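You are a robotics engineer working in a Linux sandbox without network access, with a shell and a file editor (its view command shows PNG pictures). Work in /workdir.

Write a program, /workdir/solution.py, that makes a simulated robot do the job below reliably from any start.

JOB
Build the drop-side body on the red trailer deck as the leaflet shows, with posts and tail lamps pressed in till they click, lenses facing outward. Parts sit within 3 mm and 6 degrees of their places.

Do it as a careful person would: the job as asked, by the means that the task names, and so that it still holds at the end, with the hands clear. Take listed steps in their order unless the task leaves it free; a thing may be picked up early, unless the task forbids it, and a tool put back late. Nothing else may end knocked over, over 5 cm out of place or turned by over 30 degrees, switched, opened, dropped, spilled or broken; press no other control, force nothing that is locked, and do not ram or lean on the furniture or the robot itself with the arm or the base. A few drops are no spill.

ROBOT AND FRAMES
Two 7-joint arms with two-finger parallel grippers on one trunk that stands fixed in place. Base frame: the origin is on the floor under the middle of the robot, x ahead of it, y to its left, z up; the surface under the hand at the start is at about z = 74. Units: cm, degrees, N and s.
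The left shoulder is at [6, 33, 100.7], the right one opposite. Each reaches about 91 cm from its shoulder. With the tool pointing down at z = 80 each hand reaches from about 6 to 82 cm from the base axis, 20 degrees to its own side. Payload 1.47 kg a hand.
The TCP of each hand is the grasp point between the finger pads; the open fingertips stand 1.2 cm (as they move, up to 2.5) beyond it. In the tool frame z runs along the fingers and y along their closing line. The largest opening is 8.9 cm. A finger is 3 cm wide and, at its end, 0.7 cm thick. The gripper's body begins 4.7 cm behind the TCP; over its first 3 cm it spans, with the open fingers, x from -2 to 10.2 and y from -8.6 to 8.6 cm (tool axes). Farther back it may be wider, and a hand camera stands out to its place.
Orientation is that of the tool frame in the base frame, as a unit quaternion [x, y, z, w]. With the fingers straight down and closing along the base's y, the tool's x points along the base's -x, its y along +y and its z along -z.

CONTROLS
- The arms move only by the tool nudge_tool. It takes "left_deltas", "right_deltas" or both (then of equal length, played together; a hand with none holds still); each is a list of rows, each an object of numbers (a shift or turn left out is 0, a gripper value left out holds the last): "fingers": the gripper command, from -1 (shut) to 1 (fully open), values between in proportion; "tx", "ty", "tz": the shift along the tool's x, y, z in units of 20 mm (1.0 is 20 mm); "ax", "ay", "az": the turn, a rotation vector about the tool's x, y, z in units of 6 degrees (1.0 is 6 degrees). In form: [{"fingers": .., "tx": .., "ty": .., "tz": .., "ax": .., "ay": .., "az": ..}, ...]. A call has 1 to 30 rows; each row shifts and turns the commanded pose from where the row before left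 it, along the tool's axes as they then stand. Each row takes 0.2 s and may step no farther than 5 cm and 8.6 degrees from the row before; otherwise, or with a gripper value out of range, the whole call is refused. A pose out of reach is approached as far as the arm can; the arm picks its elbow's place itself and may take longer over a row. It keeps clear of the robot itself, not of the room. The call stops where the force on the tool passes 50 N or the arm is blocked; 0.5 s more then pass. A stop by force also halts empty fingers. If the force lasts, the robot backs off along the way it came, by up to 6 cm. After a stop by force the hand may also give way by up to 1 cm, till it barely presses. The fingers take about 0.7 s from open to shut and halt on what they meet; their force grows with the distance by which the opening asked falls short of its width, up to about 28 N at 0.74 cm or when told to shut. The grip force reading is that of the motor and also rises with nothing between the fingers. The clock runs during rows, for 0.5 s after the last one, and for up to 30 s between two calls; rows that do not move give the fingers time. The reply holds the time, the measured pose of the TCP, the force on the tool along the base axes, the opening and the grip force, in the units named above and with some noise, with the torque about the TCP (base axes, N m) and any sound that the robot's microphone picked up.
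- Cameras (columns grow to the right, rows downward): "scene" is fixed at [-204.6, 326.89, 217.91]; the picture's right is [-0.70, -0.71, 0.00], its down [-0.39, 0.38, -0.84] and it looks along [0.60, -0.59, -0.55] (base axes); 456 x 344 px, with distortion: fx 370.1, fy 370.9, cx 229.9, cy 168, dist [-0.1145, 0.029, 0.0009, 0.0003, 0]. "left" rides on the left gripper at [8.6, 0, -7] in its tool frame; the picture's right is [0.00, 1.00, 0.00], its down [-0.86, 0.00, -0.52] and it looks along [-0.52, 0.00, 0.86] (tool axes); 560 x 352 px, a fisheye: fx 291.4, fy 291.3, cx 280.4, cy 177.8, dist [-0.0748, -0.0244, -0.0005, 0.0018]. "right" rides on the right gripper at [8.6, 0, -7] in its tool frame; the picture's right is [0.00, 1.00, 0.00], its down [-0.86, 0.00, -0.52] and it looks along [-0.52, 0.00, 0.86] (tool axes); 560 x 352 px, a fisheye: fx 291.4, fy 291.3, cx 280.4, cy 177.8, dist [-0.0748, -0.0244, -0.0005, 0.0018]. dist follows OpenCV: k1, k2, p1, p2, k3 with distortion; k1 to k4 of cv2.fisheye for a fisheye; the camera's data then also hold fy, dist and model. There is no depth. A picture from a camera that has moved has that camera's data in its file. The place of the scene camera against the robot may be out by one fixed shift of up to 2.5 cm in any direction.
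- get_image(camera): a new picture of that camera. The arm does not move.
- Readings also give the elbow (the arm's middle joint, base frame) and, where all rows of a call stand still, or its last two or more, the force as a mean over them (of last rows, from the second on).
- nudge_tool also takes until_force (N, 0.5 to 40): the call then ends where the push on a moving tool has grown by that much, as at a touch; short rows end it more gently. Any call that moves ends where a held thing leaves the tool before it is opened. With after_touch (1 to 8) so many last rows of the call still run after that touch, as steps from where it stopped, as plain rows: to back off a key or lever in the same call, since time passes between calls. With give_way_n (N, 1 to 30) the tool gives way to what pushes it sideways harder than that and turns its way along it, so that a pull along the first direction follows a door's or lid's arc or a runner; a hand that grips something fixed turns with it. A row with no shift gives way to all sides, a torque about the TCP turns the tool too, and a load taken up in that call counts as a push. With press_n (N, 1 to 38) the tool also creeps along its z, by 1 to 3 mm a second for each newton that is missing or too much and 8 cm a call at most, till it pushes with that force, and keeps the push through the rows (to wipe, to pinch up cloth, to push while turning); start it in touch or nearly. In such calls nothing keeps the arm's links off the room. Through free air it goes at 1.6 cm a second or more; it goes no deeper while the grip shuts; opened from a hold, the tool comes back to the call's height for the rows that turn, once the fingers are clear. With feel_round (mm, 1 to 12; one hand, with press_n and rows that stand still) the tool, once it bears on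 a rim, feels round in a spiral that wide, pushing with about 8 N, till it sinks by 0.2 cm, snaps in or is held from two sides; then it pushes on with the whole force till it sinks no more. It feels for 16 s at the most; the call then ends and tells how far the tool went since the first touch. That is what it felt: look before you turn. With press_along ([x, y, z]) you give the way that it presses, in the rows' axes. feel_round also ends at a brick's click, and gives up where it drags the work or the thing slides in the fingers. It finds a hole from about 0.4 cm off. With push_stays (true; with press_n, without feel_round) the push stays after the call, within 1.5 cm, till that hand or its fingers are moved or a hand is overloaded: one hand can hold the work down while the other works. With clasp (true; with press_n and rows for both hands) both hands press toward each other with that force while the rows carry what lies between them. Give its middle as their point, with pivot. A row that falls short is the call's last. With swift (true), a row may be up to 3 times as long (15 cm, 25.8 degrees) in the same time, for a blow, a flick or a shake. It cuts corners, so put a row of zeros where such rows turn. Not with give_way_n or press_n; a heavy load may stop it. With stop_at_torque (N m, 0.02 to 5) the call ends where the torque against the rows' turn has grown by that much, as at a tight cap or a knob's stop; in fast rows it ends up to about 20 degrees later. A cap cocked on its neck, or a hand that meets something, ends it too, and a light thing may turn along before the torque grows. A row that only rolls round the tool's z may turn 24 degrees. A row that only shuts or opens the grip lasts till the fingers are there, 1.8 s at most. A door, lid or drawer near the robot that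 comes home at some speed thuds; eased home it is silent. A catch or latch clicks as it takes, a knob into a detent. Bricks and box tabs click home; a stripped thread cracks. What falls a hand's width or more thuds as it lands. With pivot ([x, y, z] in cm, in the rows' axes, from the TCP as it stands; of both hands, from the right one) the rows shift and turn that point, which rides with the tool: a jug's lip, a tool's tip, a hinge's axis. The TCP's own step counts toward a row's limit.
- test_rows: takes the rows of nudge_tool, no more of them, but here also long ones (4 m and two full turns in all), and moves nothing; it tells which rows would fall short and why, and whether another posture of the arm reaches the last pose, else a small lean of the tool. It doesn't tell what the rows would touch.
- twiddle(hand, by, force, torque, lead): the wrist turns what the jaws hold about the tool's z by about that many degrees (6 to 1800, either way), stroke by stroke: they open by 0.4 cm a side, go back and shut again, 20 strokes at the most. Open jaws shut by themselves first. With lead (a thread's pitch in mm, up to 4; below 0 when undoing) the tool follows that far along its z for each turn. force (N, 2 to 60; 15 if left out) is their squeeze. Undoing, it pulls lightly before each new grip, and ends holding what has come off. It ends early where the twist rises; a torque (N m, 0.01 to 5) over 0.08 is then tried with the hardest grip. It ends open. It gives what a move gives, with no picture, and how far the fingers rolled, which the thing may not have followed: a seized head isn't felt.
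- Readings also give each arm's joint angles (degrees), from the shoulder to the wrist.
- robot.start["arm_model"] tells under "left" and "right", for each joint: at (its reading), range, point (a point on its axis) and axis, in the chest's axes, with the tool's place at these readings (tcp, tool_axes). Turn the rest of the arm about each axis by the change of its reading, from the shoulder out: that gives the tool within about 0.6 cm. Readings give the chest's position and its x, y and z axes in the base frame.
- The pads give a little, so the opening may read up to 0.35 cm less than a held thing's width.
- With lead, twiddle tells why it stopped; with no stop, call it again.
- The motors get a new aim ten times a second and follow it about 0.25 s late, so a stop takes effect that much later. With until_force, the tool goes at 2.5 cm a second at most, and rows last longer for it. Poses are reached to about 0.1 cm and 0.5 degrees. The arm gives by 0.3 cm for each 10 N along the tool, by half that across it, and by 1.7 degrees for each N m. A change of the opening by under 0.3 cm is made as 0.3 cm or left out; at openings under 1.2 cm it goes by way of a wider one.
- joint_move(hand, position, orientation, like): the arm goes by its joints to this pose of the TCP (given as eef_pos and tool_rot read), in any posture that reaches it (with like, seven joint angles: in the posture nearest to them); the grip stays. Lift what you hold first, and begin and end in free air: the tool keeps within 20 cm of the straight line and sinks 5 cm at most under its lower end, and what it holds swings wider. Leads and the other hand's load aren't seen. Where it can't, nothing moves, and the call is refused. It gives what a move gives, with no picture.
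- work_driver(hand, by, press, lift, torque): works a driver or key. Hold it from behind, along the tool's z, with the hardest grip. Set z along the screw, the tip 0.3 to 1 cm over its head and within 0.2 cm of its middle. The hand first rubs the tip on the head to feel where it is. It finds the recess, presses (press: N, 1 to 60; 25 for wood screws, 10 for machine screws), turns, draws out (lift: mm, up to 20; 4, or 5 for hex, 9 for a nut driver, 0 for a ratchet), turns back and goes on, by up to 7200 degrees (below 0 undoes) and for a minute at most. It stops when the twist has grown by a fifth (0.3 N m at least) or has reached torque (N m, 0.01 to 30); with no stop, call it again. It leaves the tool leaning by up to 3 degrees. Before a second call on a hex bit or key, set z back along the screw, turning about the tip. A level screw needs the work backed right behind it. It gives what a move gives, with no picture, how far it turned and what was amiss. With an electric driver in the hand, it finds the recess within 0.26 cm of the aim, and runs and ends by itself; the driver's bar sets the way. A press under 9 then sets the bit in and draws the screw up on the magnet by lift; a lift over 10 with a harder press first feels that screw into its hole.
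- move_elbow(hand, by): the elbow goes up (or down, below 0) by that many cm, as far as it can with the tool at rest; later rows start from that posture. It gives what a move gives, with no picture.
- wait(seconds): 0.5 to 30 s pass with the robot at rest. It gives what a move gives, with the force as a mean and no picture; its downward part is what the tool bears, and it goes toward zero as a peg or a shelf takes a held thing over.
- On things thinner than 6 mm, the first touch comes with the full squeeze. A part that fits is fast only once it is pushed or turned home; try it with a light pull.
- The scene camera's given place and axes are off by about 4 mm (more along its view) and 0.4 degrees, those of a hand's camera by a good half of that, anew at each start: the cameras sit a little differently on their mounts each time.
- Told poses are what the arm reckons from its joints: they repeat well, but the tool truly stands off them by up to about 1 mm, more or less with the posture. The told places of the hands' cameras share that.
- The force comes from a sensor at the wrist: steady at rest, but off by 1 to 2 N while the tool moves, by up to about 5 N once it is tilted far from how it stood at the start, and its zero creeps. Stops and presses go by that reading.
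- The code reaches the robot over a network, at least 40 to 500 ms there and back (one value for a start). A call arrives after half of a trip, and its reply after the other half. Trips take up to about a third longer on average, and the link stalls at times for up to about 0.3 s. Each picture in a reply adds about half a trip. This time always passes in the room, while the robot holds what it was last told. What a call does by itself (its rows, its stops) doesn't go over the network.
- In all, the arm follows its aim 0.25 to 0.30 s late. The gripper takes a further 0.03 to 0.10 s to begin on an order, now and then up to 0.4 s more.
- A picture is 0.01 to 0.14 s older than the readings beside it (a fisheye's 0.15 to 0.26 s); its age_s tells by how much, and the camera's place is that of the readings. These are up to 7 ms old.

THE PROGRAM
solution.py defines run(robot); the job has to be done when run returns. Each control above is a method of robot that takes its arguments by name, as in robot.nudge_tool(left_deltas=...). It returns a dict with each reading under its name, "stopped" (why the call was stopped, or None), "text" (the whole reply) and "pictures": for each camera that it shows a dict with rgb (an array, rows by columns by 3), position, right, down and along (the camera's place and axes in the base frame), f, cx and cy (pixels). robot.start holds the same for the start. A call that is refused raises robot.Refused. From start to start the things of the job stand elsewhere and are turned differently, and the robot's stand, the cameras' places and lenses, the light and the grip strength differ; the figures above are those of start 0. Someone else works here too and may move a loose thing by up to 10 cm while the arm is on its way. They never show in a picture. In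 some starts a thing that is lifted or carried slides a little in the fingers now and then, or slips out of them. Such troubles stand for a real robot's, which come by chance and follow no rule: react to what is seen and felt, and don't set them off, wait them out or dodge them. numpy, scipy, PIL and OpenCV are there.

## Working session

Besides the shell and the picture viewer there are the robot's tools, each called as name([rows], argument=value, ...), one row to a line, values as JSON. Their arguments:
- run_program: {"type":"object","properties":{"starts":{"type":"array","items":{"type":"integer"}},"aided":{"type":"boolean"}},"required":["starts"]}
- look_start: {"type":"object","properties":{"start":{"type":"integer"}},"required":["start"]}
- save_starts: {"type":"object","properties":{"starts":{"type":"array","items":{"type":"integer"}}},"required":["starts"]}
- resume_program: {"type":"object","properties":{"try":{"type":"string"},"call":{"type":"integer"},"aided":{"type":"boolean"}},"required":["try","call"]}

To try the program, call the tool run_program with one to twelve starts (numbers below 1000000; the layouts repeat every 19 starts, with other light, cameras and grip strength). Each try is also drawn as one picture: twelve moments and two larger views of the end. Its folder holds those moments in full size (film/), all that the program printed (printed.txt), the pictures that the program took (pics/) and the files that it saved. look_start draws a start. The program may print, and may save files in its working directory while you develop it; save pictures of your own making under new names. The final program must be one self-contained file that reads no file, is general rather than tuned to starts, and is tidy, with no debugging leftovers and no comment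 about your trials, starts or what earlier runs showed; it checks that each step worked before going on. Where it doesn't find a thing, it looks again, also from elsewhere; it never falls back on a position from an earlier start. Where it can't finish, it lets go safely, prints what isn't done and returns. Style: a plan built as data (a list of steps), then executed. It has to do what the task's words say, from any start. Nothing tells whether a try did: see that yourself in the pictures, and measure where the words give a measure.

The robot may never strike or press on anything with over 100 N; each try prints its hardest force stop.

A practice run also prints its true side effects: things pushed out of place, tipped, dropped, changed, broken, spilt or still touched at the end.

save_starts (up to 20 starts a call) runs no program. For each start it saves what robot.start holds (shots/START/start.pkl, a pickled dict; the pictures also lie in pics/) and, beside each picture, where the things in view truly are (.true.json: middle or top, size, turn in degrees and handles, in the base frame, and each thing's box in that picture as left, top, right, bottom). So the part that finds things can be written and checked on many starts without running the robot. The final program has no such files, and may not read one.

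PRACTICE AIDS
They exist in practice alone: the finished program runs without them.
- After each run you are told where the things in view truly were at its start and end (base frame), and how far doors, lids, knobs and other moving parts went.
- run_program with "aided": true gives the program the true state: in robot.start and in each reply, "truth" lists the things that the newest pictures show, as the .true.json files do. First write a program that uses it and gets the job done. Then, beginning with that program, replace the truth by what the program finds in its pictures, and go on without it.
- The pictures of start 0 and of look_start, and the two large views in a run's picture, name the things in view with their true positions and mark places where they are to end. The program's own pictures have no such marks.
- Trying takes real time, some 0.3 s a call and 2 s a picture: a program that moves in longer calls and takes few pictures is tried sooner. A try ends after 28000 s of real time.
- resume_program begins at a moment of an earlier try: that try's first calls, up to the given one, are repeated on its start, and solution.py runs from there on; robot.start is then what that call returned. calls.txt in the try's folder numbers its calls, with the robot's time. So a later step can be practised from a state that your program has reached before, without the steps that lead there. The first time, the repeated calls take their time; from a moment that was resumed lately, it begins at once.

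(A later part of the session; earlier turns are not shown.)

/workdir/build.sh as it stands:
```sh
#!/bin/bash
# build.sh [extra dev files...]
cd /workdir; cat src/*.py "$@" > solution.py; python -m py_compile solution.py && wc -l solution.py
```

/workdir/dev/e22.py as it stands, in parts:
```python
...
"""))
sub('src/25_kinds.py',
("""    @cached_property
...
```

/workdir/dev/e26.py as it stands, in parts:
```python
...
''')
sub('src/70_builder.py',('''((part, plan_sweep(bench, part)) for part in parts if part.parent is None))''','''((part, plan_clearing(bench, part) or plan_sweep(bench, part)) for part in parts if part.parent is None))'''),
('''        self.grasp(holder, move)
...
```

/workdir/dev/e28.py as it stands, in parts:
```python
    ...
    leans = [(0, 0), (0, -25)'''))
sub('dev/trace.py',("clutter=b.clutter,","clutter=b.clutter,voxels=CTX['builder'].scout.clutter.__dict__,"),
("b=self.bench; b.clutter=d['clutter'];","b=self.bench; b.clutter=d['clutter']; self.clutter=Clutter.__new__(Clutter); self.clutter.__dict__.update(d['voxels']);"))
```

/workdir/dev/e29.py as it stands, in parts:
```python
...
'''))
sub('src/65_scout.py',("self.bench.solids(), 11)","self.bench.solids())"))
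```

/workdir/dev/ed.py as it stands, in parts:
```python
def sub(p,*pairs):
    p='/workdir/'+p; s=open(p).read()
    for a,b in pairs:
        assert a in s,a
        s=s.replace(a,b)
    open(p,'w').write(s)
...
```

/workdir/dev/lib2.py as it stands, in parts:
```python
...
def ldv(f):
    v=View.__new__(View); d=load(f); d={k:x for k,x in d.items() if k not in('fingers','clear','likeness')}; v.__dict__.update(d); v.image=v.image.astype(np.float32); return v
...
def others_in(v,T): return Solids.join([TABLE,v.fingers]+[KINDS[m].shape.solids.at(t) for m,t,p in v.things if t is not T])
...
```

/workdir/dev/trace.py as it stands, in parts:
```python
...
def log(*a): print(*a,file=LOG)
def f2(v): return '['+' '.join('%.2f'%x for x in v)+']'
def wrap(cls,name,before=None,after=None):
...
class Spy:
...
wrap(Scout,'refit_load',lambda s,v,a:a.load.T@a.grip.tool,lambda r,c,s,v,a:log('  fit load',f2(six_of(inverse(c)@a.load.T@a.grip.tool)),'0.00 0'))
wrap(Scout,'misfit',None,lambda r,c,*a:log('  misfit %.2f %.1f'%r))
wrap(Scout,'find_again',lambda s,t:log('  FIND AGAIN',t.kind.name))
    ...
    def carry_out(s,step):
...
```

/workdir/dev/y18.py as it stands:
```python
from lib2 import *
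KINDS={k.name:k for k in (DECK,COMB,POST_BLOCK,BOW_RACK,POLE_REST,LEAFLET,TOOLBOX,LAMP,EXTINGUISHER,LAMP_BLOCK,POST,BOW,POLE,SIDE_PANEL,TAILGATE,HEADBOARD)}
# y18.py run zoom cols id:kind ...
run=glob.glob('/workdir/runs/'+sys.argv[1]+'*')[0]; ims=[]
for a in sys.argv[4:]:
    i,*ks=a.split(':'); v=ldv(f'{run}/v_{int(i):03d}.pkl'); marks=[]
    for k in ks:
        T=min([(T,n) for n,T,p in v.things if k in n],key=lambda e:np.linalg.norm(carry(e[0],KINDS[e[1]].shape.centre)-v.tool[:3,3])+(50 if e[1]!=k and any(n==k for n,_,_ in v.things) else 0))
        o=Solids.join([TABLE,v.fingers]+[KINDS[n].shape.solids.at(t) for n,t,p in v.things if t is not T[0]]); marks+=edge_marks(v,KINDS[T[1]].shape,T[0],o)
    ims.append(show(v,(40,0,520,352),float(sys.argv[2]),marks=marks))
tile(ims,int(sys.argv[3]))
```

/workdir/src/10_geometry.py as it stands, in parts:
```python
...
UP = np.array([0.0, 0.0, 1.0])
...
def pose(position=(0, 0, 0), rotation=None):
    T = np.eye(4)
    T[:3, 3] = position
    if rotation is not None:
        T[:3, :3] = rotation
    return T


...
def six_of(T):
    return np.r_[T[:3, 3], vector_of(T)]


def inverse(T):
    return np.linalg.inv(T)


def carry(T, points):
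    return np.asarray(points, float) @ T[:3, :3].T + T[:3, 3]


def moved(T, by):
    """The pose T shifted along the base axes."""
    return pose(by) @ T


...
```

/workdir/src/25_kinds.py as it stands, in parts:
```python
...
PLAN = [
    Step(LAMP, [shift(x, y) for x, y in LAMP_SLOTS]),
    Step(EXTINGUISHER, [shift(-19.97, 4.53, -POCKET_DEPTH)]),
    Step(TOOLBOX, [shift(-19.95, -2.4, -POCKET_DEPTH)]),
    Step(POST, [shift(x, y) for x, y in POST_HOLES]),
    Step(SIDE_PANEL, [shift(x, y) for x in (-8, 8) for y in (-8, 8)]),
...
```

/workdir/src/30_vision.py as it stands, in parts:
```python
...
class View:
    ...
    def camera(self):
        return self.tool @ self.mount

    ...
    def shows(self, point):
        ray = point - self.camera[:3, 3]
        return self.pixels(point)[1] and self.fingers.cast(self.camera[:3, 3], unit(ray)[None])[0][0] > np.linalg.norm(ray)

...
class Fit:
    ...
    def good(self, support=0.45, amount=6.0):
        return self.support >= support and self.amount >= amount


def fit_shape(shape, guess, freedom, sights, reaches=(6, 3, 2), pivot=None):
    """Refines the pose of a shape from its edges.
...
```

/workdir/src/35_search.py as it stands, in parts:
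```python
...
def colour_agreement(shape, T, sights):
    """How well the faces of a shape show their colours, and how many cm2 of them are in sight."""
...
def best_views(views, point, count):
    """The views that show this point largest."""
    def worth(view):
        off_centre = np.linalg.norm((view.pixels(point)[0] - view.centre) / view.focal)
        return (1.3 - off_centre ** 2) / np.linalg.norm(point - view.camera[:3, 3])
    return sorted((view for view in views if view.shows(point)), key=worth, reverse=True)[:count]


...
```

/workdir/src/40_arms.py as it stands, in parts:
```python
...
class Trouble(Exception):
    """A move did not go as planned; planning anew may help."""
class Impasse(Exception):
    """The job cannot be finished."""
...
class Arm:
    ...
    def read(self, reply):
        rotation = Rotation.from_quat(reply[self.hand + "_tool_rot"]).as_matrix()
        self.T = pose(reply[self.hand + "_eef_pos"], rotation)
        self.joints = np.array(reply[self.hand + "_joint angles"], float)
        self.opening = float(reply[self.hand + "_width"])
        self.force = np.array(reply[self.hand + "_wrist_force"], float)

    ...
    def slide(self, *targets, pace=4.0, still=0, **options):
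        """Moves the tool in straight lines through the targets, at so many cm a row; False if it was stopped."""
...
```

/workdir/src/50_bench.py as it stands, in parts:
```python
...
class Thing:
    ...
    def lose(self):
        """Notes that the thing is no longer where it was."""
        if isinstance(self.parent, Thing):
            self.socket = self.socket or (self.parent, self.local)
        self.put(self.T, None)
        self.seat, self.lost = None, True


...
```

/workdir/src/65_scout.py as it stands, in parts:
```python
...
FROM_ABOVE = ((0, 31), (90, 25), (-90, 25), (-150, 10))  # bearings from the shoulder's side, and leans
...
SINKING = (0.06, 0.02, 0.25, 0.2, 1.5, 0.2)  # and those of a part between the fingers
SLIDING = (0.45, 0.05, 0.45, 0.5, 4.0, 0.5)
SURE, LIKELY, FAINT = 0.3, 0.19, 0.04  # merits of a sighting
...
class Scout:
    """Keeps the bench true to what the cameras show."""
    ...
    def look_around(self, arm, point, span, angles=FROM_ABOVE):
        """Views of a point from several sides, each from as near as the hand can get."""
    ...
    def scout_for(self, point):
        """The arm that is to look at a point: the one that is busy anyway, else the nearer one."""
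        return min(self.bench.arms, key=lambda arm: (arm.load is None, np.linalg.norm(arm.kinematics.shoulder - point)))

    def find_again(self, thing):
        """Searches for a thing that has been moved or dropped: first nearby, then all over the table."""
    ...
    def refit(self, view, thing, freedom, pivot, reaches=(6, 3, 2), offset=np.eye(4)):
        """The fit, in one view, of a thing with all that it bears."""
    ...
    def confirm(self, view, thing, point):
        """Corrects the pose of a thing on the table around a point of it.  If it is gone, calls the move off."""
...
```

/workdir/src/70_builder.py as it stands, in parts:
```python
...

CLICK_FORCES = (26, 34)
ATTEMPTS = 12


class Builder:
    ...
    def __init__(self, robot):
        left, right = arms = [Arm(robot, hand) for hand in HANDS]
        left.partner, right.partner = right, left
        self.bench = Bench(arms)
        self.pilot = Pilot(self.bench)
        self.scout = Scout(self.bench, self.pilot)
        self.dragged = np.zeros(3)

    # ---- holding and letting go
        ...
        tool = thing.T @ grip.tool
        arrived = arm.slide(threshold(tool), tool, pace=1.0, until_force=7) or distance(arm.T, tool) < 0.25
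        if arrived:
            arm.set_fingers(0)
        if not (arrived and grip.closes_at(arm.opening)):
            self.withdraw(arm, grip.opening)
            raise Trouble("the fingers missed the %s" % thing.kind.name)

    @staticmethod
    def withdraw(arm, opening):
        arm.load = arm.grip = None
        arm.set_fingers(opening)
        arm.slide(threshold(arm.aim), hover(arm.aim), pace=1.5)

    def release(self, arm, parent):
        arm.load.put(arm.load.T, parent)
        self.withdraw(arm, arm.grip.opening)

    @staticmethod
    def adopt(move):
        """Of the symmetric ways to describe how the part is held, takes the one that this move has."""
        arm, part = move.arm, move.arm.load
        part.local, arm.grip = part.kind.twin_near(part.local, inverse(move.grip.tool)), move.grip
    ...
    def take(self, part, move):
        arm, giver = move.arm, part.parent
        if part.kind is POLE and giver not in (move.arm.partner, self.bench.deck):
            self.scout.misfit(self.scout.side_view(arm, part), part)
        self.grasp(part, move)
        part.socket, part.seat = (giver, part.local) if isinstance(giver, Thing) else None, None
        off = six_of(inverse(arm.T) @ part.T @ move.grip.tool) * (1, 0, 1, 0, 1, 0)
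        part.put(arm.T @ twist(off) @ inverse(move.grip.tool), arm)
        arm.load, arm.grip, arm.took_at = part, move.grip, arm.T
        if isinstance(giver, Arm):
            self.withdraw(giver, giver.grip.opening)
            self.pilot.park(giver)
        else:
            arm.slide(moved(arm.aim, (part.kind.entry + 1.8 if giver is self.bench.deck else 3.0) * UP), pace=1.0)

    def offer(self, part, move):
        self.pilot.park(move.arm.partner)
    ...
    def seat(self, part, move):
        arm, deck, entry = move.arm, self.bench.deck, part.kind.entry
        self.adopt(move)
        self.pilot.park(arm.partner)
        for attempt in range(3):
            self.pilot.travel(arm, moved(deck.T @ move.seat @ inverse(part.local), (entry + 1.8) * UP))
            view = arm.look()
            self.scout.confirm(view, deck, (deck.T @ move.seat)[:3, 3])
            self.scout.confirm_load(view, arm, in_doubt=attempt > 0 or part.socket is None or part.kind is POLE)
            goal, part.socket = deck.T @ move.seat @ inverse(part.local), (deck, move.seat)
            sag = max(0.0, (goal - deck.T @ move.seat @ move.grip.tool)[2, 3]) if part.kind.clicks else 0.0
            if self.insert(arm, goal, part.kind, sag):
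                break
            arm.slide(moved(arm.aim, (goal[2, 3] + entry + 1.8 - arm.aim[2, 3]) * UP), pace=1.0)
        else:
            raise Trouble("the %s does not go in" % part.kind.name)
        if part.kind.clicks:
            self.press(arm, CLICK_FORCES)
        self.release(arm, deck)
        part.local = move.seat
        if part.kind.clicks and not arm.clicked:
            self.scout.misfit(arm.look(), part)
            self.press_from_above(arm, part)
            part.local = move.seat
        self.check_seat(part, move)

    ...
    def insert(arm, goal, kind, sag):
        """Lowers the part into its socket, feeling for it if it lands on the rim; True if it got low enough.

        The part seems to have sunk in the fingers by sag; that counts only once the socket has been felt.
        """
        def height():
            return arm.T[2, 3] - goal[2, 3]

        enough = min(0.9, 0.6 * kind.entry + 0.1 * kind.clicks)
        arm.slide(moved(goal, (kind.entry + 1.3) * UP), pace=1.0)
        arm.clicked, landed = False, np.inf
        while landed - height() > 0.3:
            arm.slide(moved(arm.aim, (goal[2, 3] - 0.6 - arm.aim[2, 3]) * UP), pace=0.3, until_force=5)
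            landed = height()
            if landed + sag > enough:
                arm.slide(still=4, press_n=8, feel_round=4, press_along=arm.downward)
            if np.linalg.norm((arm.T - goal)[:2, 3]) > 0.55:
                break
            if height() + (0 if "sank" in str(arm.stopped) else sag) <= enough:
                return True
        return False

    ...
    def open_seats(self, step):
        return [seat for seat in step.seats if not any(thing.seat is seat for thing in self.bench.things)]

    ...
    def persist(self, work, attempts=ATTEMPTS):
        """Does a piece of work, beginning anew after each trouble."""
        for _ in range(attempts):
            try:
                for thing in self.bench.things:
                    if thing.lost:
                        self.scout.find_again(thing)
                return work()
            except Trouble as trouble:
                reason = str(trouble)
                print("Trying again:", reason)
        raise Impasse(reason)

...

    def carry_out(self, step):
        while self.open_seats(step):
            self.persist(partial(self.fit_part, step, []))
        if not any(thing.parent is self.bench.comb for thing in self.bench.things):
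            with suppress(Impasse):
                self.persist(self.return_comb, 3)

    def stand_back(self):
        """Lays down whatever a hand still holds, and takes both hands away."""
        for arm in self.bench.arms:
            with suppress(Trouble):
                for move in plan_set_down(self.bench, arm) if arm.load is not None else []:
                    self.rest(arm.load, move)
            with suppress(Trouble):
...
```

```bash
cd /workdir/dev && cat > y61.py <<'EOF'
from lib2 import *
import collections
R=collections.defaultdict(list)
for run in sorted(glob.glob('/workdir/runs/03[23]_*')):
    fs=sorted(glob.glob(run+'/v_*.pkl'))
    for f in fs[18::3]+fs[-1:]:
        v=ldv(f); deck=v.things[0][1]
        if np.linalg.norm(v.camera[:3,3]-deck[:3,3])>40: continue
        if '66' in run: continue
        for st in PLAN:
            for s in st.seats:
                T=deck@s; k=st.kind; c=carry(T,k.shape.centre)
                if not v.shows(c) or np.linalg.norm(c-v.camera[:3,3])>34: continue
                here=[t for n,t,p in v.things if n==k.name and np.linalg.norm(t[:3,3]-T[:3,3])<.3 and p=='Thing']
                if not here and any(n==k.name and np.linalg.norm(t[:3,3]-T[:3,3])<9 and p=='Arm' for n,t,p in v.things): continue
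                o=others_in(v,here[0] if here else None)
                fit=fit_shape(k.shape,T,(.2,.2,.1,1,1,2),[(v,o)],(4,3,2),pose(k.shape.centre)); a,area=colour_agreement(k.shape,fit.T,[(v,o)])
                R[k.name,bool(here)].append((fit.support,a,fit.amount,area,run[-7:],v.name))
for key in sorted(R):
    A=np.array([r[:4] for r in R[key]]); A=A[A[:,2]>8]; m=A[:,0]*A[:,1]
    q=(0,1,5,25,50) if key[1] else (50,75,95,99,100)
    print(key,len(A),'sup',np.percentile(A[:,0],q),'agr',np.percentile(A[:,1],q),'merit',np.percentile(m,q))
pickle.dump(dict(R),open('y61.pkl','wb'))
EOF
OMP_NUM_THREADS=1 timeout 570 python y61.py
```

```text
('fire extinguisher', False) 8 sup [0.16 0.21 0.27 0.3  0.31] agr [0.32 0.4  0.41 0.42 0.42] merit [0.04 0.06 0.11 0.12 0.12]
('fire extinguisher', True) 53 sup [0.19 0.22 0.46 0.72 0.81] agr [0.42 0.44 0.52 0.6  0.67] merit [0.08 0.14 0.27 0.46 0.54]
('headboard', False) 49 sup [0.05 0.1  0.14 0.17 0.18] agr [0.01 0.03 0.05 0.06 0.06] merit [0.   0.   0.01 0.01 0.01]
('headboard', True) 23 sup [0.63 0.64 0.68 0.73 0.77] agr [0.06 0.06 0.07 0.58 0.76] merit [0.04 0.04 0.05 0.44 0.55]
('post', False) 134 sup [0.09 0.16 0.27 0.51 0.83] agr [0.33 0.43 0.77 0.97 0.98] merit [0.03 0.05 0.14 0.48 0.81]
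('post', True) 331 sup [0.16 0.33 0.46 0.61 0.7 ] agr [0.3  0.39 0.53 0.7  0.79] merit [0.1  0.15 0.28 0.45 0.52]
('ridge pole', False) 88 sup [0.15 0.21 0.42 0.47 0.59] agr [0.27 0.47 0.76 0.95 0.96] merit [0.03 0.1  0.2  0.28 0.32]
('ridge pole', True) 21 sup [0.38 0.38 0.4  0.57 0.59] agr [0.74 0.74 0.74 0.86 0.87] merit [0.29 0.29 0.29 0.49 0.51]
('roof bow', False) 187 sup [0.09 0.13 0.21 0.27 0.35] agr [0.16 0.39 0.82 0.93 0.98] merit [0.01 0.04 0.11 0.15 0.27]
('roof bow', True) 125 sup [0.52 0.52 0.6  0.78 0.88] agr [0.59 0.72 0.78 0.91 0.95] merit [0.36 0.48 0.56 0.68 0.82]
('side panel', False) 175 sup [0.06 0.11 0.22 0.33 0.34] agr [0.02 0.04 0.16 0.28 0.54] merit [0.   0.   0.02 0.07 0.19]
('side panel', True) 244 sup [0.27 0.43 0.71 0.8  0.84] agr [0.21 0.27 0.33 0.44 0.57] merit [0.1  0.14 0.24 0.35 0.48]
('tail lamp', False) 6 sup [0.03 0.08 0.14 0.15 0.15] agr [0.06 0.36 0.57 0.6  0.61] merit [0.01 0.02 0.04 0.04 0.05]
('tail lamp', True) 101 sup [0.43 0.5  0.58 0.72 0.81] agr [0.64 0.67 0.71 0.77 0.82] merit [0.37 0.38 0.44 0.58 0.69]
('tailgate', False) 49 sup [0.07 0.11 0.31 0.37 0.38] agr [0.13 0.21 0.29 0.3  0.31] merit [0.01 0.01 0.04 0.06 0.07]
('tailgate', True) 19 sup [0.33 0.34 0.39 0.78 0.86] agr [0.55 0.56 0.6  0.73 0.78] merit [0.22 0.24 0.31 0.57 0.66]
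('toolbox', False) 11 sup [0.09 0.19 0.25 0.26 0.26] agr [0.06 0.07 0.08 0.08 0.08] merit [0.01 0.01 0.02 0.02 0.02]
('toolbox', True) 57 sup [0.29 0.3  0.45 0.69 0.8 ] agr [0.31 0.34 0.49 0.84 0.91] merit [0.19 0.22 0.31 0.57 0.68]
```

```bash
cd /workdir && cat src/60_routes.py; cat dev/ed.py
```

```text
# ---------------------------------------------------------------- the way of a part to its seat

PASS_COST, REST_COST, DRAG_COST, FAILURE_COST = 20.0, 25.0, 5.0, 15.0
HARD, DEAREST = 25.0, 200.0
MIDDLE = np.array([46.0, 0.0])
EASY_REACH = 66.0  # from a shoulder, for a hand that points down
COMB_SHIFTS = sorted((np.array([x, y, 0.0]) for x in range(0, -13, -2) for y in range(-12, 13, 2)), key=np.linalg.norm)[1:]


@dataclass(eq=False)
class Move:
    """One act of one arm: "take", "offer", "rest", "drag", "sweep" or "seat", with the part at the given pose."""
    act: str
    arm: Arm
    grip: Grip
    place: np.ndarray
    seat: np.ndarray = None


def hover(tool):
    """The pose from which a hand looks before it goes in."""
    return shift(-2, 0, 3) @ tool @ shift(z=-5)


def threshold(tool):
    """The pose from which a hand goes straight in."""
    return tool @ shift(z=-3)


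def strains(arm, tools, lift=3.0):
    """How hard it is for the arm to come to each of these poses and to rise from it."""
    tools = np.array(tools).reshape(-1, 4, 4)
    from_berth = [np.linalg.norm((tools @ shift(z=z) - arm.partner.berth)[:, :2, 3], axis=1) for z in (0, -WRIST)]
    costs, usable = np.full(len(tools), np.inf), (tools[:, 2, 2] < 0.1) & (np.minimum(*from_berth) > 18)
    tools = tools[usable]
    stages = np.stack([tools, hover(tools), shift(z=lift) @ tools])
    camera_low = np.maximum(0, -tools[:, 2, 0])
    costs[usable] = arm.kinematics.solve(stages)[1].reshape(3, -1).max(axis=0) + 6 * camera_low
    return costs


def has_room(grip, place, room):
    """Whether a hand can come to this grip on a part at this place."""
    tool = place @ grip.tool
    hand = hand_body(grip.opening)
    return not any(body.touches(room) for body in (grip.body.at(place), hand.at(threshold(tool)), hand.at(hover(tool))))


class Router:
    """Searches for the cheapest moves that bring a part to one of the seats.

    A part goes there in one hand if it can; else it is passed to the other hand or laid down and taken anew.
    """

    def __init__(self, bench, part, seats, shunned=()):
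        self.bench, self.part, self.seats, self.shunned = bench, part, seats, shunned
        self.grips, self.room = part.kind.grips, bench.room(without=[part])
        self.verdicts = {}

    def route(self):
        """The cost and the moves; no moves if there is no way."""
        queue, order, reached = [], itertools.count(), set()

        def extend(route, cost, options):
            for extra, moves in options:
                if cost + extra < DEAREST:
                    heapq.heappush(queue, (cost + extra, next(order), route, moves))

        arm = self.part.parent
        if isinstance(arm, Arm):
            extend([], 0.0, self.onward(arm, arm.grip, FAILURE_COST * len(self.shunned)))
        else:
            extend([], 0.0, self.takes(self.part.T))
        while queue:
            cost, _, route, moves = heapq.heappop(queue)
            first, last = moves[0], moves[-1]
            state = (last.arm, last.grip.hold) if last.act == "take" else id(last.place)
            if state in reached or not self.is_free(last):
                continue
            if first.place is None:
                extend(route, cost, self.meetings(*moves))
            elif last.act == "seat":
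                return cost, route + moves
            else:
                reached.add(state)
                extend(route + moves, cost, self.onward(last.arm, last.grip) if last.act == "take" else self.takes(last.place))
        return np.inf, []

    def is_free(self, move):
        if move not in self.verdicts:
            self.verdicts[move] = has_room(move.grip, move.place, self.room)
        return self.verdicts[move]

    def toll(self, grip):
        """What a grip costs for having failed before."""
        return FAILURE_COST * self.shunned.count(grip)

    def takes(self, place):
        return [(strain + grip.cost + self.toll(grip), [Move("take", arm, grip, place)]) for arm in self.bench.arms
                for grip, strain in zip(self.grips, strains(arm, [place @ grip.tool for grip in self.grips]))]

    @cached_property
    def seatings(self):
        """For each arm and hold: the ways to seat the part, with their costs."""
        seatings = defaultdict(list)
        for arm, seat in itertools.product(self.bench.arms, self.seats):
            place = self.bench.deck.T @ seat
            tools = place @ np.array([grip.tool for grip in self.grips])
            lean = np.degrees(np.arccos(np.clip(-tools[:, 2, 2], -1, 1)))
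            for grip, cost in zip(self.grips, strains(arm, tools, self.part.kind.entry + 2) + (lean / 12) ** 2):
                if cost < DEAREST:
                    seatings[arm, grip.hold].append((cost + self.toll(grip), Move("seat", arm, grip, place, seat)))
        return seatings

    def best_seating(self, arm, grip):
        """The cheapest way to seat the part from this grip: a list of one or none."""
        options = sorted(self.seatings[arm, grip.hold], key=lambda option: option[0])
        return list(itertools.islice((option for option in options if self.is_free(option[1])), 1))

    def onward(self, arm, grip, doubt=0.0):
        """What can follow once this arm holds the part by this grip.  Doubt makes passing it on dearer."""
        options = [(cost, [move]) for cost, move in self.best_seating(arm, grip)]
        options += [(PASS_COST + doubt + cost + other.cost, [Move("offer", arm, grip, None), Move("take", arm.partner, other, None), move])
                    for other in self.grips if np.linalg.norm((grip.tool - other.tool)[:3] @ (0, 0, -WRIST, 1)) > 22
                    for cost, move in self.best_seating(arm.partner, other)]
        return options + self.rests(arm, grip, self.rest_places)

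    def rests(self, arm, grip, places):
        moves = [Move("rest", arm, twin, place) for twin in self.grips if twin.hold == grip.hold for place in places]
        costs = REST_COST + strains(arm, [move.place @ move.grip.tool for move in moves])
        return [(cost, [move]) for move, cost in zip(moves, costs) if cost < DEAREST]

    def meetings(self, offer, take, seating):
        """These moves at the best place where both hands can hold the part, with the cost: a list of one or none."""
        if not (has_room_beside(offer.grip, take.grip) and has_room_beside(take.grip, offer.grip)):
            return []
        left, right = (carry(move.grip.tool, (0, 0, -WRIST)) for move in sorted((offer, take), key=lambda move: move.arm.hand))
        middle, across = (offer.grip.tool[:3, 3] + take.grip.tool[:3, 3]) / 2, unit(left - right)
        ahead = unit(np.cross(across, (left + right) / 2 - middle + offer.grip.tool[:3, 0]))
        upright = inverse(pose(middle, np.c_[ahead, across, np.cross(ahead, across)]))
        places = np.array([shift(x, 0, z) @ turn(y=-roll) @ upright
                           for x in (42, 50, 58) for z in (86, 92, 98, 104) for roll in (0, 25, 50)])
        costs = sum(strains(move.arm, places @ move.grip.tool) for move in (offer, take)) / 2 + 0.2 * (places[:, 2, 3] - 86)
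        both = Body.join([self.part.kind.shape.body] + [offer.grip.body, take.grip.body])
        for i in np.argsort(costs):
            if costs[i] < DEAREST and not both.at(places[i]).touches(self.room, 3.0):
                return [(costs[i], [replace(offer, place=places[i]), replace(take, place=places[i]), seating])]
        return []

    @cached_property
    def free_spots(self):
        """Spots of the table or of the deck's planks that have room for the part."""
        spots = [np.array([x, y, TABLE_Z]) for x in range(36, 67, 5) for y in range(-30, 31, 5)]
        spots += [carry(self.bench.deck.T, (x, 0, 0)) for x in (-8, 0, 8)]
        ring = np.array([(r * np.cos(a), r * np.sin(a), z) for r in np.arange(0, self.part.kind.shape.radius + 3.5)
                         for a in spaced(np.pi, 0.25) for z in (0.5, 3.0)])
        spots.sort(key=lambda spot: np.linalg.norm(spot[:2] - MIDDLE))
        return list(itertools.islice((spot for spot in spots if not self.room.solids.meet(spot + ring, 0.3)), 2))

    @cached_property
    def rest_places(self):
        """Poses in which the part could be laid down."""
        return [shift(*spot[:2]) @ turn(z=yaw) @ rest for spot in self.free_spots
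                for rest, period in self.part.kind.lying(spot[2] + 0.04) for yaw in range(0, period, 30)]


def has_room_beside(grip, other):
    """Whether a hand can come to one grip of a part while the other hand has the other grip."""
    hand = hand_body(grip.opening)
    return not any(body.touches(other.body) for body in (grip.body, hand.at(threshold(grip.tool)), hand.at(grip.tool @ shift(z=-7))))


def drag_corner(by):
    """A holder is pulled aside first and then nearer, and pushed back the other way round."""
    return by * ((1, 0, 0) if by[0] > 0 else (0, 1, 0))


def drags(bench, holder, shifts, leaning=()):
    """For each of these shifts by which a hand can drag the holder, from under the leaning parts: the move."""
    around, nearby = bench.room(without=[*bench.family(holder), *leaning]), bench.room(without=[holder])
    body, grips = bench.shape_of(holder).body, holder.kind.grips
    takes = [(strain + grip.cost, Move("drag", arm, grip, holder.T)) for arm in bench.arms
             for grip, strain in zip(grips, strains(arm, [holder.T @ grip.tool for grip in grips])) if strain < DEAREST]
    takes = [move for _, move in sorted(takes, key=lambda option: option[0]) if has_room(move.grip, move.place, nearby)]
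    for by in shifts:
        corner = drag_corner(by)
        way = (by, (by + corner) / 2, corner, corner / 2)
        if not any(body.at(moved(holder.T, stage + 0.7 * UP)).touches(around, 0.4) for stage in way):
            ends = (replace(take, place=moved(take.place, by)) for take in takes)
            yield from itertools.islice((move for move in ends if has_room(move.grip, move.place, around)
                                         and strains(move.arm, move.place @ move.grip.tool)[0] < DEAREST), 1)


def plan_clearing(bench, part):
    """A drag of the comb away from a loose part that it hems in."""
    comb, points = bench.comb, carry(part.T, part.kind.shape.body.points)
    solids = bench.shape_of(comb).solids.at(comb.T)

    def gap(by):
        return min(solids.gaps(points - by).min(), 9.0)

    now = gap(0)
    shifts = [by for by in COMB_SHIFTS if now < 3 and gap(by) > now + 3 and gap(drag_corner(by) / 2) > now - 0.1]
    shifts.sort(key=lambda by: 0.2 * np.linalg.norm(by) - gap(by))
    return list(itertools.islice(drags(bench, comb, shifts, [part]), 1))


def open_ground(bench, part, room):
    """The shifts that take a loose part away from what hems it in and into easy reach, best first."""
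    points = carry(part.T, part.kind.shape.body.points) + 0.4 * UP
    solids = room.solids.subset(room.solids.gaps(part.centre[None])[:, 0] < part.kind.shape.radius + 16)
    tightest, worths = min(0.0, solids.gaps(points).min()) - 0.1, []
    for length, bearing in itertools.product((3, 5, 8), range(0, 360, 15)):
        by = carry(turn(z=bearing), (length, 0, 0))
        if not any(solids.meet(points + share * by, tightest) for share in (0.15, 0.3, 0.5, 0.75, 1)):
            centre = part.centre + by + 0.4 * UP
            floor = centre[2] - solids.cast(centre, -UP[None])[0][0]
            higher = solids.subset(solids.bounds()[1][:, 2] > floor + 0.5)
            landed = points + by + (floor - points[:, 2].min()) * UP
            clearance = min(higher.gaps(landed + rise * UP).min(initial=6.0) for rise in (0, 2, 4))
            remote = max(0.0, np.linalg.norm(centre[:2] - MIDDLE) - 15)
            stretch = max(0.0, min(np.linalg.norm((centre - arm.kinematics.shoulder)[:2]) for arm in bench.arms) - EASY_REACH)
            worths.append((clearance - 0.2 * length - 0.2 * remote - 0.7 * stretch, by))
    return [by for _, by in sorted(worths, key=lambda option: -option[0])]


def pokes(part):
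    """Ways to set the shut fingers on top of a part: pairs of the point touched and the grip."""
    shape, tips = part.kind.shape, [(x, y, fingertip(0)) for x in (-HALF_FINGER, HALF_FINGER) for y in (-0.7, 0.7)]
    tops = carry(part.T, shape.face_points)[shape.face_normals @ part.T[2, :3] > 0.4]
    tops = tops[np.argsort(-tops[:, 2])]
    tops = tops[np.unique(np.rint((tops - part.centre)[:, :2] / (0.3 + shape.radius / 5)), axis=0, return_index=True)[1]]
    heart = carry(part.T, np.average(shape.face_points, axis=0, weights=shape.face_areas))
    leans = [(0, 0), (0, -25), (0, 25), (0, -45), (0, 45), (-22, 0), (22, 0)]
    for yaw, lean in itertools.product(range(0, 360, 30), leans):
        tool = turn(z=yaw) @ turn(*lean) @ DOWN
        corners = carry(tool, tips)
        lowest = corners[corners[:, 2] < corners[:, 2].min() + 0.05].mean(axis=0)
        for top in tops:
            cost = (np.hypot(*lean) / 18) ** 2 + 5 * np.linalg.norm((top - heart)[:2])
            yield top, Grip(inverse(part.T) @ moved(tool, top + 0.2 * UP - lowest), 0.0, cost, play=0.0)


def plan_sweep(bench, part):
    """A move that pulls a part for which there is no grip into the open, with the shut fingers pressed on it."""
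    solids, room = part.kind.shape.solids.at(part.T), bench.room(without=[part])
    tops, grips = zip(*pokes(part))
    options = [(strain + grip.cost, top, Move("sweep", arm, grip, part.T)) for arm in bench.arms
               for top, grip, strain in zip(tops, grips, strains(arm, [part.T @ grip.tool for grip in grips]))]
    options = sorted((option for option in options if option[0] < DEAREST), key=lambda option: option[0])
    options = list(itertools.islice((option for option in options if has_room(option[2].grip, part.T, room)), 80))
    for by in open_ground(bench, part, room)[:12]:
        def risk(option):
            """Its cost, raised if the fingers would leave the part by sliding a little."""
            return option[0] + 40 * max(0.0, solids.gaps((option[1] + unit(by) - 0.2 * UP)[None]).min())

        end = moved(part.T, by)
        for _, _, move in sorted(options, key=risk)[:12]:
            if (all(has_room(move.grip, between(part.T, end, share), room) for share in (0.5, 1))
                    and strains(move.arm, end @ move.grip.tool)[0] < DEAREST):
                return [replace(move, place=end)]
    return []


def plan_set_down(bench, arm):
    """A move that rids the hand of its load on a free spot: in one of the part's rests, or else just as it hangs."""
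    part, router = arm.load, Router(bench, arm.load, [])
    foot = np.r_[part.centre[:2], carry(part.T, part.kind.shape.face_points)[:, 2].min()]
    hanging = [pose(spot) @ turn(z=yaw) @ pose(-foot) @ part.T for spot in router.free_spots for yaw in range(0, 360, 30)]
    for places in (router.rest_places, hanging):
        for _, moves in sorted(router.rests(arm, arm.grip, places), key=lambda option: option[0]):
            if router.is_free(moves[0]):
                return moves
    return []


def plan_moves(bench, part, seats, shunned=()):
    """The next moves for a part: its route to a seat or, where that is hard, a drag of the comb that eases it."""
    cost, moves = Router(bench, part, seats, shunned).route()
    comb = bench.comb
    if cost > HARD if part.parent is comb else not moves and not isinstance(part.parent, Arm):
        home = comb.T
        for drag in drags(bench, comb, COMB_SHIFTS):
            toll = DRAG_COST + 4 * distance(home, drag.place)
            if cost - toll < (HARD / 3 if part.parent is comb else DEAREST):
                break
            comb.put(drag.place, None)
            eased = Router(bench, part, seats, shunned).route()[0] + toll
            comb.put(home, None)
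            cost, moves = min((cost, moves), (eased, [drag]), key=lambda option: option[0])
    return moves
def sub(p,*pairs):
    p='/workdir/'+p; s=open(p).read()
    for a,b in pairs:
        assert a in s,a
        s=s.replace(a,b)
    open(p,'w').write(s)
def between_marks(p,a,b,new):
    p='/workdir/'+p; s=open(p).read(); i=s.index(a); j=s.index(b,i) if b else len(s)
    open(p,'w').write(s[:i]+new+s[j:])
```

```bash
cd /workdir/dev && cat > e31.py <<'EOF'
from ed import *
sub('src/70_builder.py',
("CLICK_FORCES = (26, 34)\n","CLICK_FORCES = (26, 34)\nSTUCK_FORCE = 9  # less than it takes to lift a corner of the deck\n"),
("        self.dragged = np.zeros(3)\n","        self.dragged = np.zeros(3)  # how far the comb has been pulled from its place\n        self.mishap = False         # whether a thing has strayed since the trailer was last looked over\n"),
("""    def release(self, arm, parent):
""","""    @staticmethod
    def lift(arm, height):
        \"\"\"Raises the hand with its load; False if that is stuck.\"\"\"
        return arm.slide(moved(arm.aim, height * UP), pace=1.0, until_force=STUCK_FORCE)

    def release(self, arm, parent):
"""),
("""        else:
            arm.slide(moved(arm.aim, (part.kind.entry + 1.8 if giver is self.bench.deck else 3.0) * UP), pace=1.0)
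""","""        elif not self.lift(arm, part.kind.entry + 1.8 if giver is self.bench.deck else 3.0):
            self.release(arm, giver)
            raise Trouble("the %s is stuck" % part.kind.name)
"""),
("""            if self.insert(arm, goal, part.kind, sag):
                break
            arm.slide(moved(arm.aim, (goal[2, 3] + entry + 1.8 - arm.aim[2, 3]) * UP), pace=1.0)
""","""            if self.insert(arm, goal, part.kind, sag) or not self.lift(arm, goal[2, 3] + entry + 1.8 - arm.aim[2, 3]):
                break
"""),
("""            if np.linalg.norm((arm.T - goal)[:2, 3]) > 0.55:
""","""            if np.linalg.norm((arm.T - goal)[:2, 3]) > (1.0 if kind.clicks else 0.55):
"""),
("""                    if thing.lost:
                        self.scout.find_again(thing)
""","""                    if thing.lost:
                        self.mishap = True
                        self.scout.find_again(thing)
"""),
("""    def carry_out(self, step):
        while self.open_seats(step):
            self.persist(partial(self.fit_part, step, []))
""","""    def carry_out(self, step):
        \"\"\"Fits the parts of a step.  After a mishap and at the end, it also puts back what has come loose.\"\"\"
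        for _ in range(len(step.seats) + ATTEMPTS):
            unfinished = [due for due in PLAN[:PLAN.index(step) + 1] if self.open_seats(due)]
            if not unfinished:
                break
            self.persist(partial(self.fit_part, unfinished[0], []))
            if self.mishap or step is PLAN[-1]:
                self.mishap = False
                self.persist(self.scout.inspect)
        else:
            raise Impasse("parts keep coming loose")
"""))
sub('src/25_kinds.py',("@dataclass\nclass Step:","@dataclass(eq=False)\nclass Step:"))
sub('src/65_scout.py',
("SLIDING = (0.45","SEATED = (0.15, 0.15, 0.1, 1.0, 1.0, 1.5)  # those of a fitted part\nSLIDING = (0.45"))
s=open('/workdir/src/65_scout.py').read()
s+='''
    def sightings_on_seat(self, part, views):
        """Fits of a fitted part in each view that shows it: first in the given ones, then in new ones, which join them."""
        def closer_views():
            for angles in FROM_ABOVE:
                for view in self.look_around(self.scout_for(part.centre), part.centre, 27, [angles]):
                    self.confirm(view, self.bench.deck, part.centre)
                    views.append(view)
                    yield view

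        for view in itertools.chain(best_views(views, part.centre, 3), closer_views()):
            yield self.refit(view, part, SEATED, pose(part.kind.shape.centre), (4, 3, 2))

    def inspect(self):
        """Looks the trailer over.  A part that is not clicked in, and that no view shows on its seat, counts as lost."""
        views = []
        for part in [thing for thing in self.bench.things if thing.seat is not None and not thing.kind.clicks]:
            in_sight = False
            for fit in self.sightings_on_seat(part, views):
                in_sight |= fit.good(0.0)
                if fit.good(0.5):
                    break
            else:
                if in_sight:
                    print("The %s has come loose." % part.kind.name)
                    part.lose()
'''
open('/workdir/src/65_scout.py','w').write(s)
sub('dev/trace.py',("wrap(Scout,'misfit',","""_sos=Scout.sightings_on_seat
def _sos2(s,part,views):
    for f in _sos(s,part,views):
        log('  inspect',part.kind.name,'%.2f %.0f'%(f.support,f.amount),f2(six_of(inverse(part.T)@f.T))); yield f
Scout.sightings_on_seat=_sos2
wrap(Scout,'inspect',lambda s:log('INSPECT'))
wrap(Builder,'lift',None,lambda r,c,*a:r or log('  STUCK'))
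wrap(Scout,'misfit',"""))
EOF
python e31.py && cd .. && ./build.sh dev/trace.py && ls runs/033_start66/s_0*.pkl | tr '\n' ' '; grep -n "" runs/033_start66/calls.txt | sed -n '185,216p' | cut -c1-150; grep -c REFUSED runs/033_start66/log.txt
```

```text
2664 solution.py
runs/033_start66/s_0032.pkl runs/033_start66/s_0062.pkl runs/033_start66/s_0092.pkl runs/033_start66/s_0109.pkl runs/033_start66/s_0117.pkl runs/033_start66/s_0123.pkl runs/033_start66/s_0136.pkl runs/033_start66/s_0153.pkl runs/033_start66/s_0171.pkl runs/033_start66/s_0187.pkl runs/033_start66/s_0203.pkl runs/033_start66/s_0214.pkl runs/033_start66/s_0224.pkl runs/033_start66/s_0253.pkl runs/033_start66/s_0270.pkl runs/033_start66/s_0286.pkl runs/033_start66/s_0302.pkl runs/033_start66/s_0319.pkl runs/033_start66/s_0335.pkl runs/033_start66/s_0350.pkl runs/033_start66/s_0365.pkl runs/033_start66/s_0380.pkl runs/033_start66/s_0389.pkl runs/033_start66/s_0432.pkl runs/033_start66/s_0449.pkl runs/033_start66/s_0464.pkl runs/033_start66/s_0479.pkl 185:185 421.7 s nudge_tool
186:186 423.9 s joint_move
187:187 425.1 s nudge_tool
188:188 425.3 s get_image
189:189 429.6 s nudge_tool
190:190 430.9 s nudge_tool
191:191 432.2 s nudge_tool
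192:192 433.7 s nudge_tool
193:193 437.1 s joint_move
194:194 440.7 s nudge_tool
195:195 440.8 s get_image
196:196 443.1 s nudge_tool
197:197 445.2 s nudge_tool
198:198 457.0 s nudge_tool
199:199 458.3 s nudge_tool
200:200 459.5 s nudge_tool
201:201 459.6 s get_image
202:202 461.2 s nudge_tool
203:203 464.4 s joint_move
204:204 466.0 s nudge_tool
205:205 467.0 s joint_move
206:206 468.3 s nudge_tool
207:207 469.7 s joint_move
208:208 471.2 s nudge_tool
209:209 474.0 s joint_move
210:210 474.1 s get_image
211:211 479.6 s joint_move
212:212 479.7 s get_image
213:213 486.0 s joint_move
214:214 486.2 s get_image
215:215 489.4 s joint_move
216:216 489.5 s get_image
2
```

```bash
cd /workdir && echo /workdir/runs/033_start66/s_0214.pkl > dev/resume.txt
```

```text
(no output)
```

resume_program(try="033_start66", call=212)

```text
start 66: the program ran to its end; ended at 1210 s after 340 calls; force stops 0; side effects: none; picture: runs/034_start66/film.png
truly, at the start (base frame, cm): trailer deck middle [42.4, -16.0, 76.3], turned -132.0 degrees; side panel middle [63.6, 19.1, 77.1], turned -92.0 degrees; side panel middle [66.9, 19.0, 77.1], turned -92.0 degrees; side panel middle [70.2, 18.9, 77.1], turned -92.0 degrees; side panel middle [73.5, 18.8, 77.1], turned -92.0 degrees; striped tailgate middle [76.8, 18.7, 77.1], turned -92.0 degrees; headboard middle [80.1, 18.6, 78.2], turned -92.0 degrees; roof bow middle [48.1, -50.0, 79.0], turned -121.0 degrees; roof bow middle [51.6, -52.1, 79.0], turned -121.0 degrees; roof bow middle [55.0, -54.2, 79.0], turned -121.0 degrees; ridge pole middle [73.8, -24.4, 77.4], turned -99.0 degrees; model toolbox middle [78.2, 0.7, 75.5], turned -59.0 degrees; model fire extinguisher middle [60.7, 32.8, 76.1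], turned -48.0 degrees; body post middle [72.1, -48.8, 78.5], turned -122.0 degrees; body post middle [76.1, -51.3, 78.5], turned -122.0 degrees; body post middle [69.5, -52.9, 78.5], turned -122.0 degrees
truly, at the end (base frame, cm): trailer deck middle [42.4, -16.0, 76.3], turned -132.0 degrees; side panel middle [41.4, -5.0, 80.9], turned -131.0 degrees; side panel middle [30.7, -17.1, 80.9], turned -132.0 degrees; side panel middle [53.3, -15.7, 80.9], turned 48.0 degrees; side panel middle [42.7, -27.7, 80.9], turned -132.0 degrees; striped tailgate middle [31.5, -28.3, 80.9], turned -42.0 degrees; headboard middle [52.7, -4.4, 82.0], turned -42.0 degrees; roof bow middle [52.7, -4.4, 87.8], turned -42.0 degrees; roof bow middle [42.1, -16.3, 87.8], turned 139.0 degrees; roof bow middle [31.5, -28.3, 87.8], turned -41.0 degrees; ridge pole middle [42.2, -16.3, 91.2], turned 48.0 degrees; model toolbox middle [53.5, 0.2, 79.3], turned 48.0 degrees; model fire extinguisher middle [58.7, -4.4, 79.9], turned -79.0 degrees; body post middle [48.0, -21.6, 81.1], turned 139.0 degrees; body post middle [25.5, -23.0, 81.1], turned 48.0 degrees; body post middle [58.6, -9.7, 81.1], turned -42.0 degrees
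Trying again: the fingers missed the post
Trying again: the post was not where it had been
Trying again: the deck was not where it had been
```

```bash
cd /workdir && grep -E "INSPECT|inspect|STUCK|TROUBLE|FOUND|TAKE post|SEAT post" runs/034_start66/log.txt | cut -c1-150; sed -n '/INSPECT/,$p' runs/034_start66/log.txt | tail -42 | cut -c1-150
```

```text
  FOUND [38.91 -32.28 78.28] up [-0.92 0.30 0.24] NoneType truth None
TAKE post right lean 23 at [40.51 -30.53 77.69] real 508
  TROUBLE the fingers missed the post
TAKE post right lean 23 at [40.88 -30.26 77.69] real 529
  TROUBLE the post was not where it had been
  FOUND [40.81 -23.32 79.40] up [-1.00 0.00 0.00] NoneType truth None
TAKE post left lean 0 at [43.05 -22.34 79.40] real 567
TAKE post right lean 47 at [58.00 1.61 83.20] real 596
SEAT post right lean 0 at [55.13 -17.31 78.60] real 616
  TROUBLE the deck was not where it had been
  FOUND [42.49 -15.99 76.31] up [0.00 0.00 1.00] NoneType truth None
SEAT post right lean 0 at [36.18 -11.05 78.60] real 655
INSPECT
  inspect toolbox 1.00 44 [0.00 -0.04 0.02 0.03 -0.01 -0.31]
  inspect fire extinguisher 0.90 10 [0.04 0.01 0.00 -0.02 0.05 -0.00]
TAKE post right lean 0 at [72.20 -49.05 76.04] real 696
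SEAT post right lean 0 at [47.92 -21.68 78.60] real 706
TAKE post right lean 15 at [73.72 -55.27 76.05] real 727
SEAT post right lean 15 at [37.54 -33.62 78.57] real 734
TAKE post right lean 15 at [76.29 -51.49 76.06] real 764
SEAT post right lean 15 at [25.55 -23.01 78.56] real 775
INSPECT
  inspect side panel 0.97 70 [-0.00 0.00 0.01 -0.01 -0.00 0.03]
  inspect side panel 1.00 22 [-0.00 0.00 0.00 -0.01 0.01 -0.09]
  inspect side panel 0.90 66 [-0.00 0.14 0.01 1.14 0.05 -0.12]
  inspect side panel 0.97 70 [0.02 0.01 0.01 -0.02 -0.01 -0.13]
  inspect tailgate 0.93 30 [0.00 0.01 -0.00 -0.09 -0.01 -0.09]
  inspect headboard 0.76 65 [-0.05 0.19 -0.01 1.16 0.13 -0.20]
  inspect roof bow 0.96 59 [0.03 -0.03 -0.00 -0.32 0.15 0.18]
  inspect roof bow 0.77 100 [0.07 0.04 0.01 0.64 0.12 0.19]
  inspect roof bow 0.80 95 [0.03 0.12 0.08 0.62 -0.37 -0.21]
  inspect ridge pole 1.04 84 [-0.01 0.00 -0.00 0.00 0.11 -0.37]
  inspect toolbox 0.74 25 [-0.13 -0.03 0.03 0.01 -0.07 -0.30]
  inspect fire extinguisher 0.00 2 [-0.00 0.00 0.00 0.00 0.00 0.00]
  inspect fire extinguisher 0.54 1 [-0.00 0.00 0.00 -0.00 -0.00 -0.00]
  inspect fire extinguisher 0.91 9 [0.05 -0.00 0.00 -0.05 0.05 0.00]
  fit ridge pole [-0.10 0.15 -0.01 -0.00 -0.08 0.13] 0.85 131
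  misfit 0.11 0.2
INSPECT
   #548 t1201 r swing [38.96 -7.10 97.82] e [0.04 0.02 0.03] 0.1 F [1. 0. 1.] w8.83  
   #549 look r 066
  fit deck [0.00 0.05 0.02 0.01 -0.01 -0.05] 0.74 799
  fit side panel [-0.00 0.00 0.01 -0.01 -0.00 0.03] 0.97 70
  inspect side panel 0.97 70 [-0.00 0.00 0.01 -0.01 -0.00 0.03]
  fit side panel [0.00 0.00 0.00 -0.01 0.01 -0.09] 1.00 22
  inspect side panel 1.00 22 [-0.00 0.00 0.00 -0.01 0.01 -0.09]
  fit side panel [-0.00 0.09 0.01 1.14 0.05 -0.12] 0.90 66
  inspect side panel 0.90 66 [-0.00 0.14 0.01 1.14 0.05 -0.12]
   #550 t1204 r swing [39.54 -28.14 97.88] e [-0.04 -0.05 0.03] 0.3 F [0. 0. 1.] w8.83  
   #551 look r 067
  fit deck [-0.03 -0.08 -0.04 -0.04 0.02 -0.02] 0.82 895
  fit side panel [0.02 0.01 0.01 -0.02 -0.01 -0.13] 0.97 70
  inspect side panel 0.97 70 [0.02 0.01 0.01 -0.02 -0.01 -0.13]
  fit tailgate [-0.00 0.01 -0.00 -0.09 -0.01 -0.09] 0.93 30
  inspect tailgate 0.93 30 [0.00 0.01 -0.00 -0.09 -0.01 -0.09]
  fit headboard [-0.04 0.12 -0.01 1.16 0.13 -0.20] 0.76 65
  inspect headboard 0.76 65 [-0.05 0.19 -0.01 1.16 0.13 -0.20]
  fit roof bow [0.04 -0.01 -0.00 -0.32 0.15 0.18] 0.96 59
  inspect roof bow 0.96 59 [0.03 -0.03 -0.00 -0.32 0.15 0.18]
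  fit roof bow [0.07 0.00 0.01 0.64 0.12 0.19] 0.77 100
  inspect roof bow 0.77 100 [0.07 0.04 0.01 0.64 0.12 0.19]
  fit roof bow [0.00 0.07 0.08 0.62 -0.37 -0.21] 0.80 95
  inspect roof bow 0.80 95 [0.03 0.12 0.08 0.62 -0.37 -0.21]
  fit ridge pole [-0.01 0.00 -0.00 0.00 0.11 -0.37] 1.04 84
  inspect ridge pole 1.04 84 [-0.01 0.00 -0.00 0.00 0.11 -0.37]
  fit toolbox [-0.13 -0.03 0.03 0.01 -0.07 -0.30] 0.74 25
  inspect toolbox 0.74 25 [-0.13 -0.03 0.03 0.01 -0.07 -0.30]
  fit fire extinguisher [-0.00 0.00 0.00 0.00 0.00 0.00] 0.00 2
  inspect fire extinguisher 0.00 2 [-0.00 0.00 0.00 0.00 0.00 0.00]
  fit fire extinguisher [-0.00 0.00 -0.00 -0.00 -0.00 -0.00] 0.54 1
  inspect fire extinguisher 0.54 1 [-0.00 0.00 0.00 -0.00 -0.00 -0.00]
   #552 t1207 r swing [55.92 -6.16 101.69] e [-0.01 -0.11 -0.02] 0.3 F [ 0. -0.  1.] w8.83  
   #553 look r 068
  fit deck [-0.03 0.06 0.02 0.03 -0.01 -0.02] 0.80 539
  fit fire extinguisher [0.05 -0.00 0.00 -0.05 0.05 0.00] 0.91 9
  inspect fire extinguisher 0.91 9 [0.05 -0.00 0.00 -0.05 0.05 0.00]
   #554 t1210 r swing [26.97 -40.11 107.95] e [-0.03 -0.11 -0.05] 0.3 F [0. 0. 0.] w8.83  
END real 1293 cpu 79 mem 281
```

```bash
cd /workdir/dev && python y18.py 034_start66 1.3 3 066 067 068
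```

```text
(no output)
```

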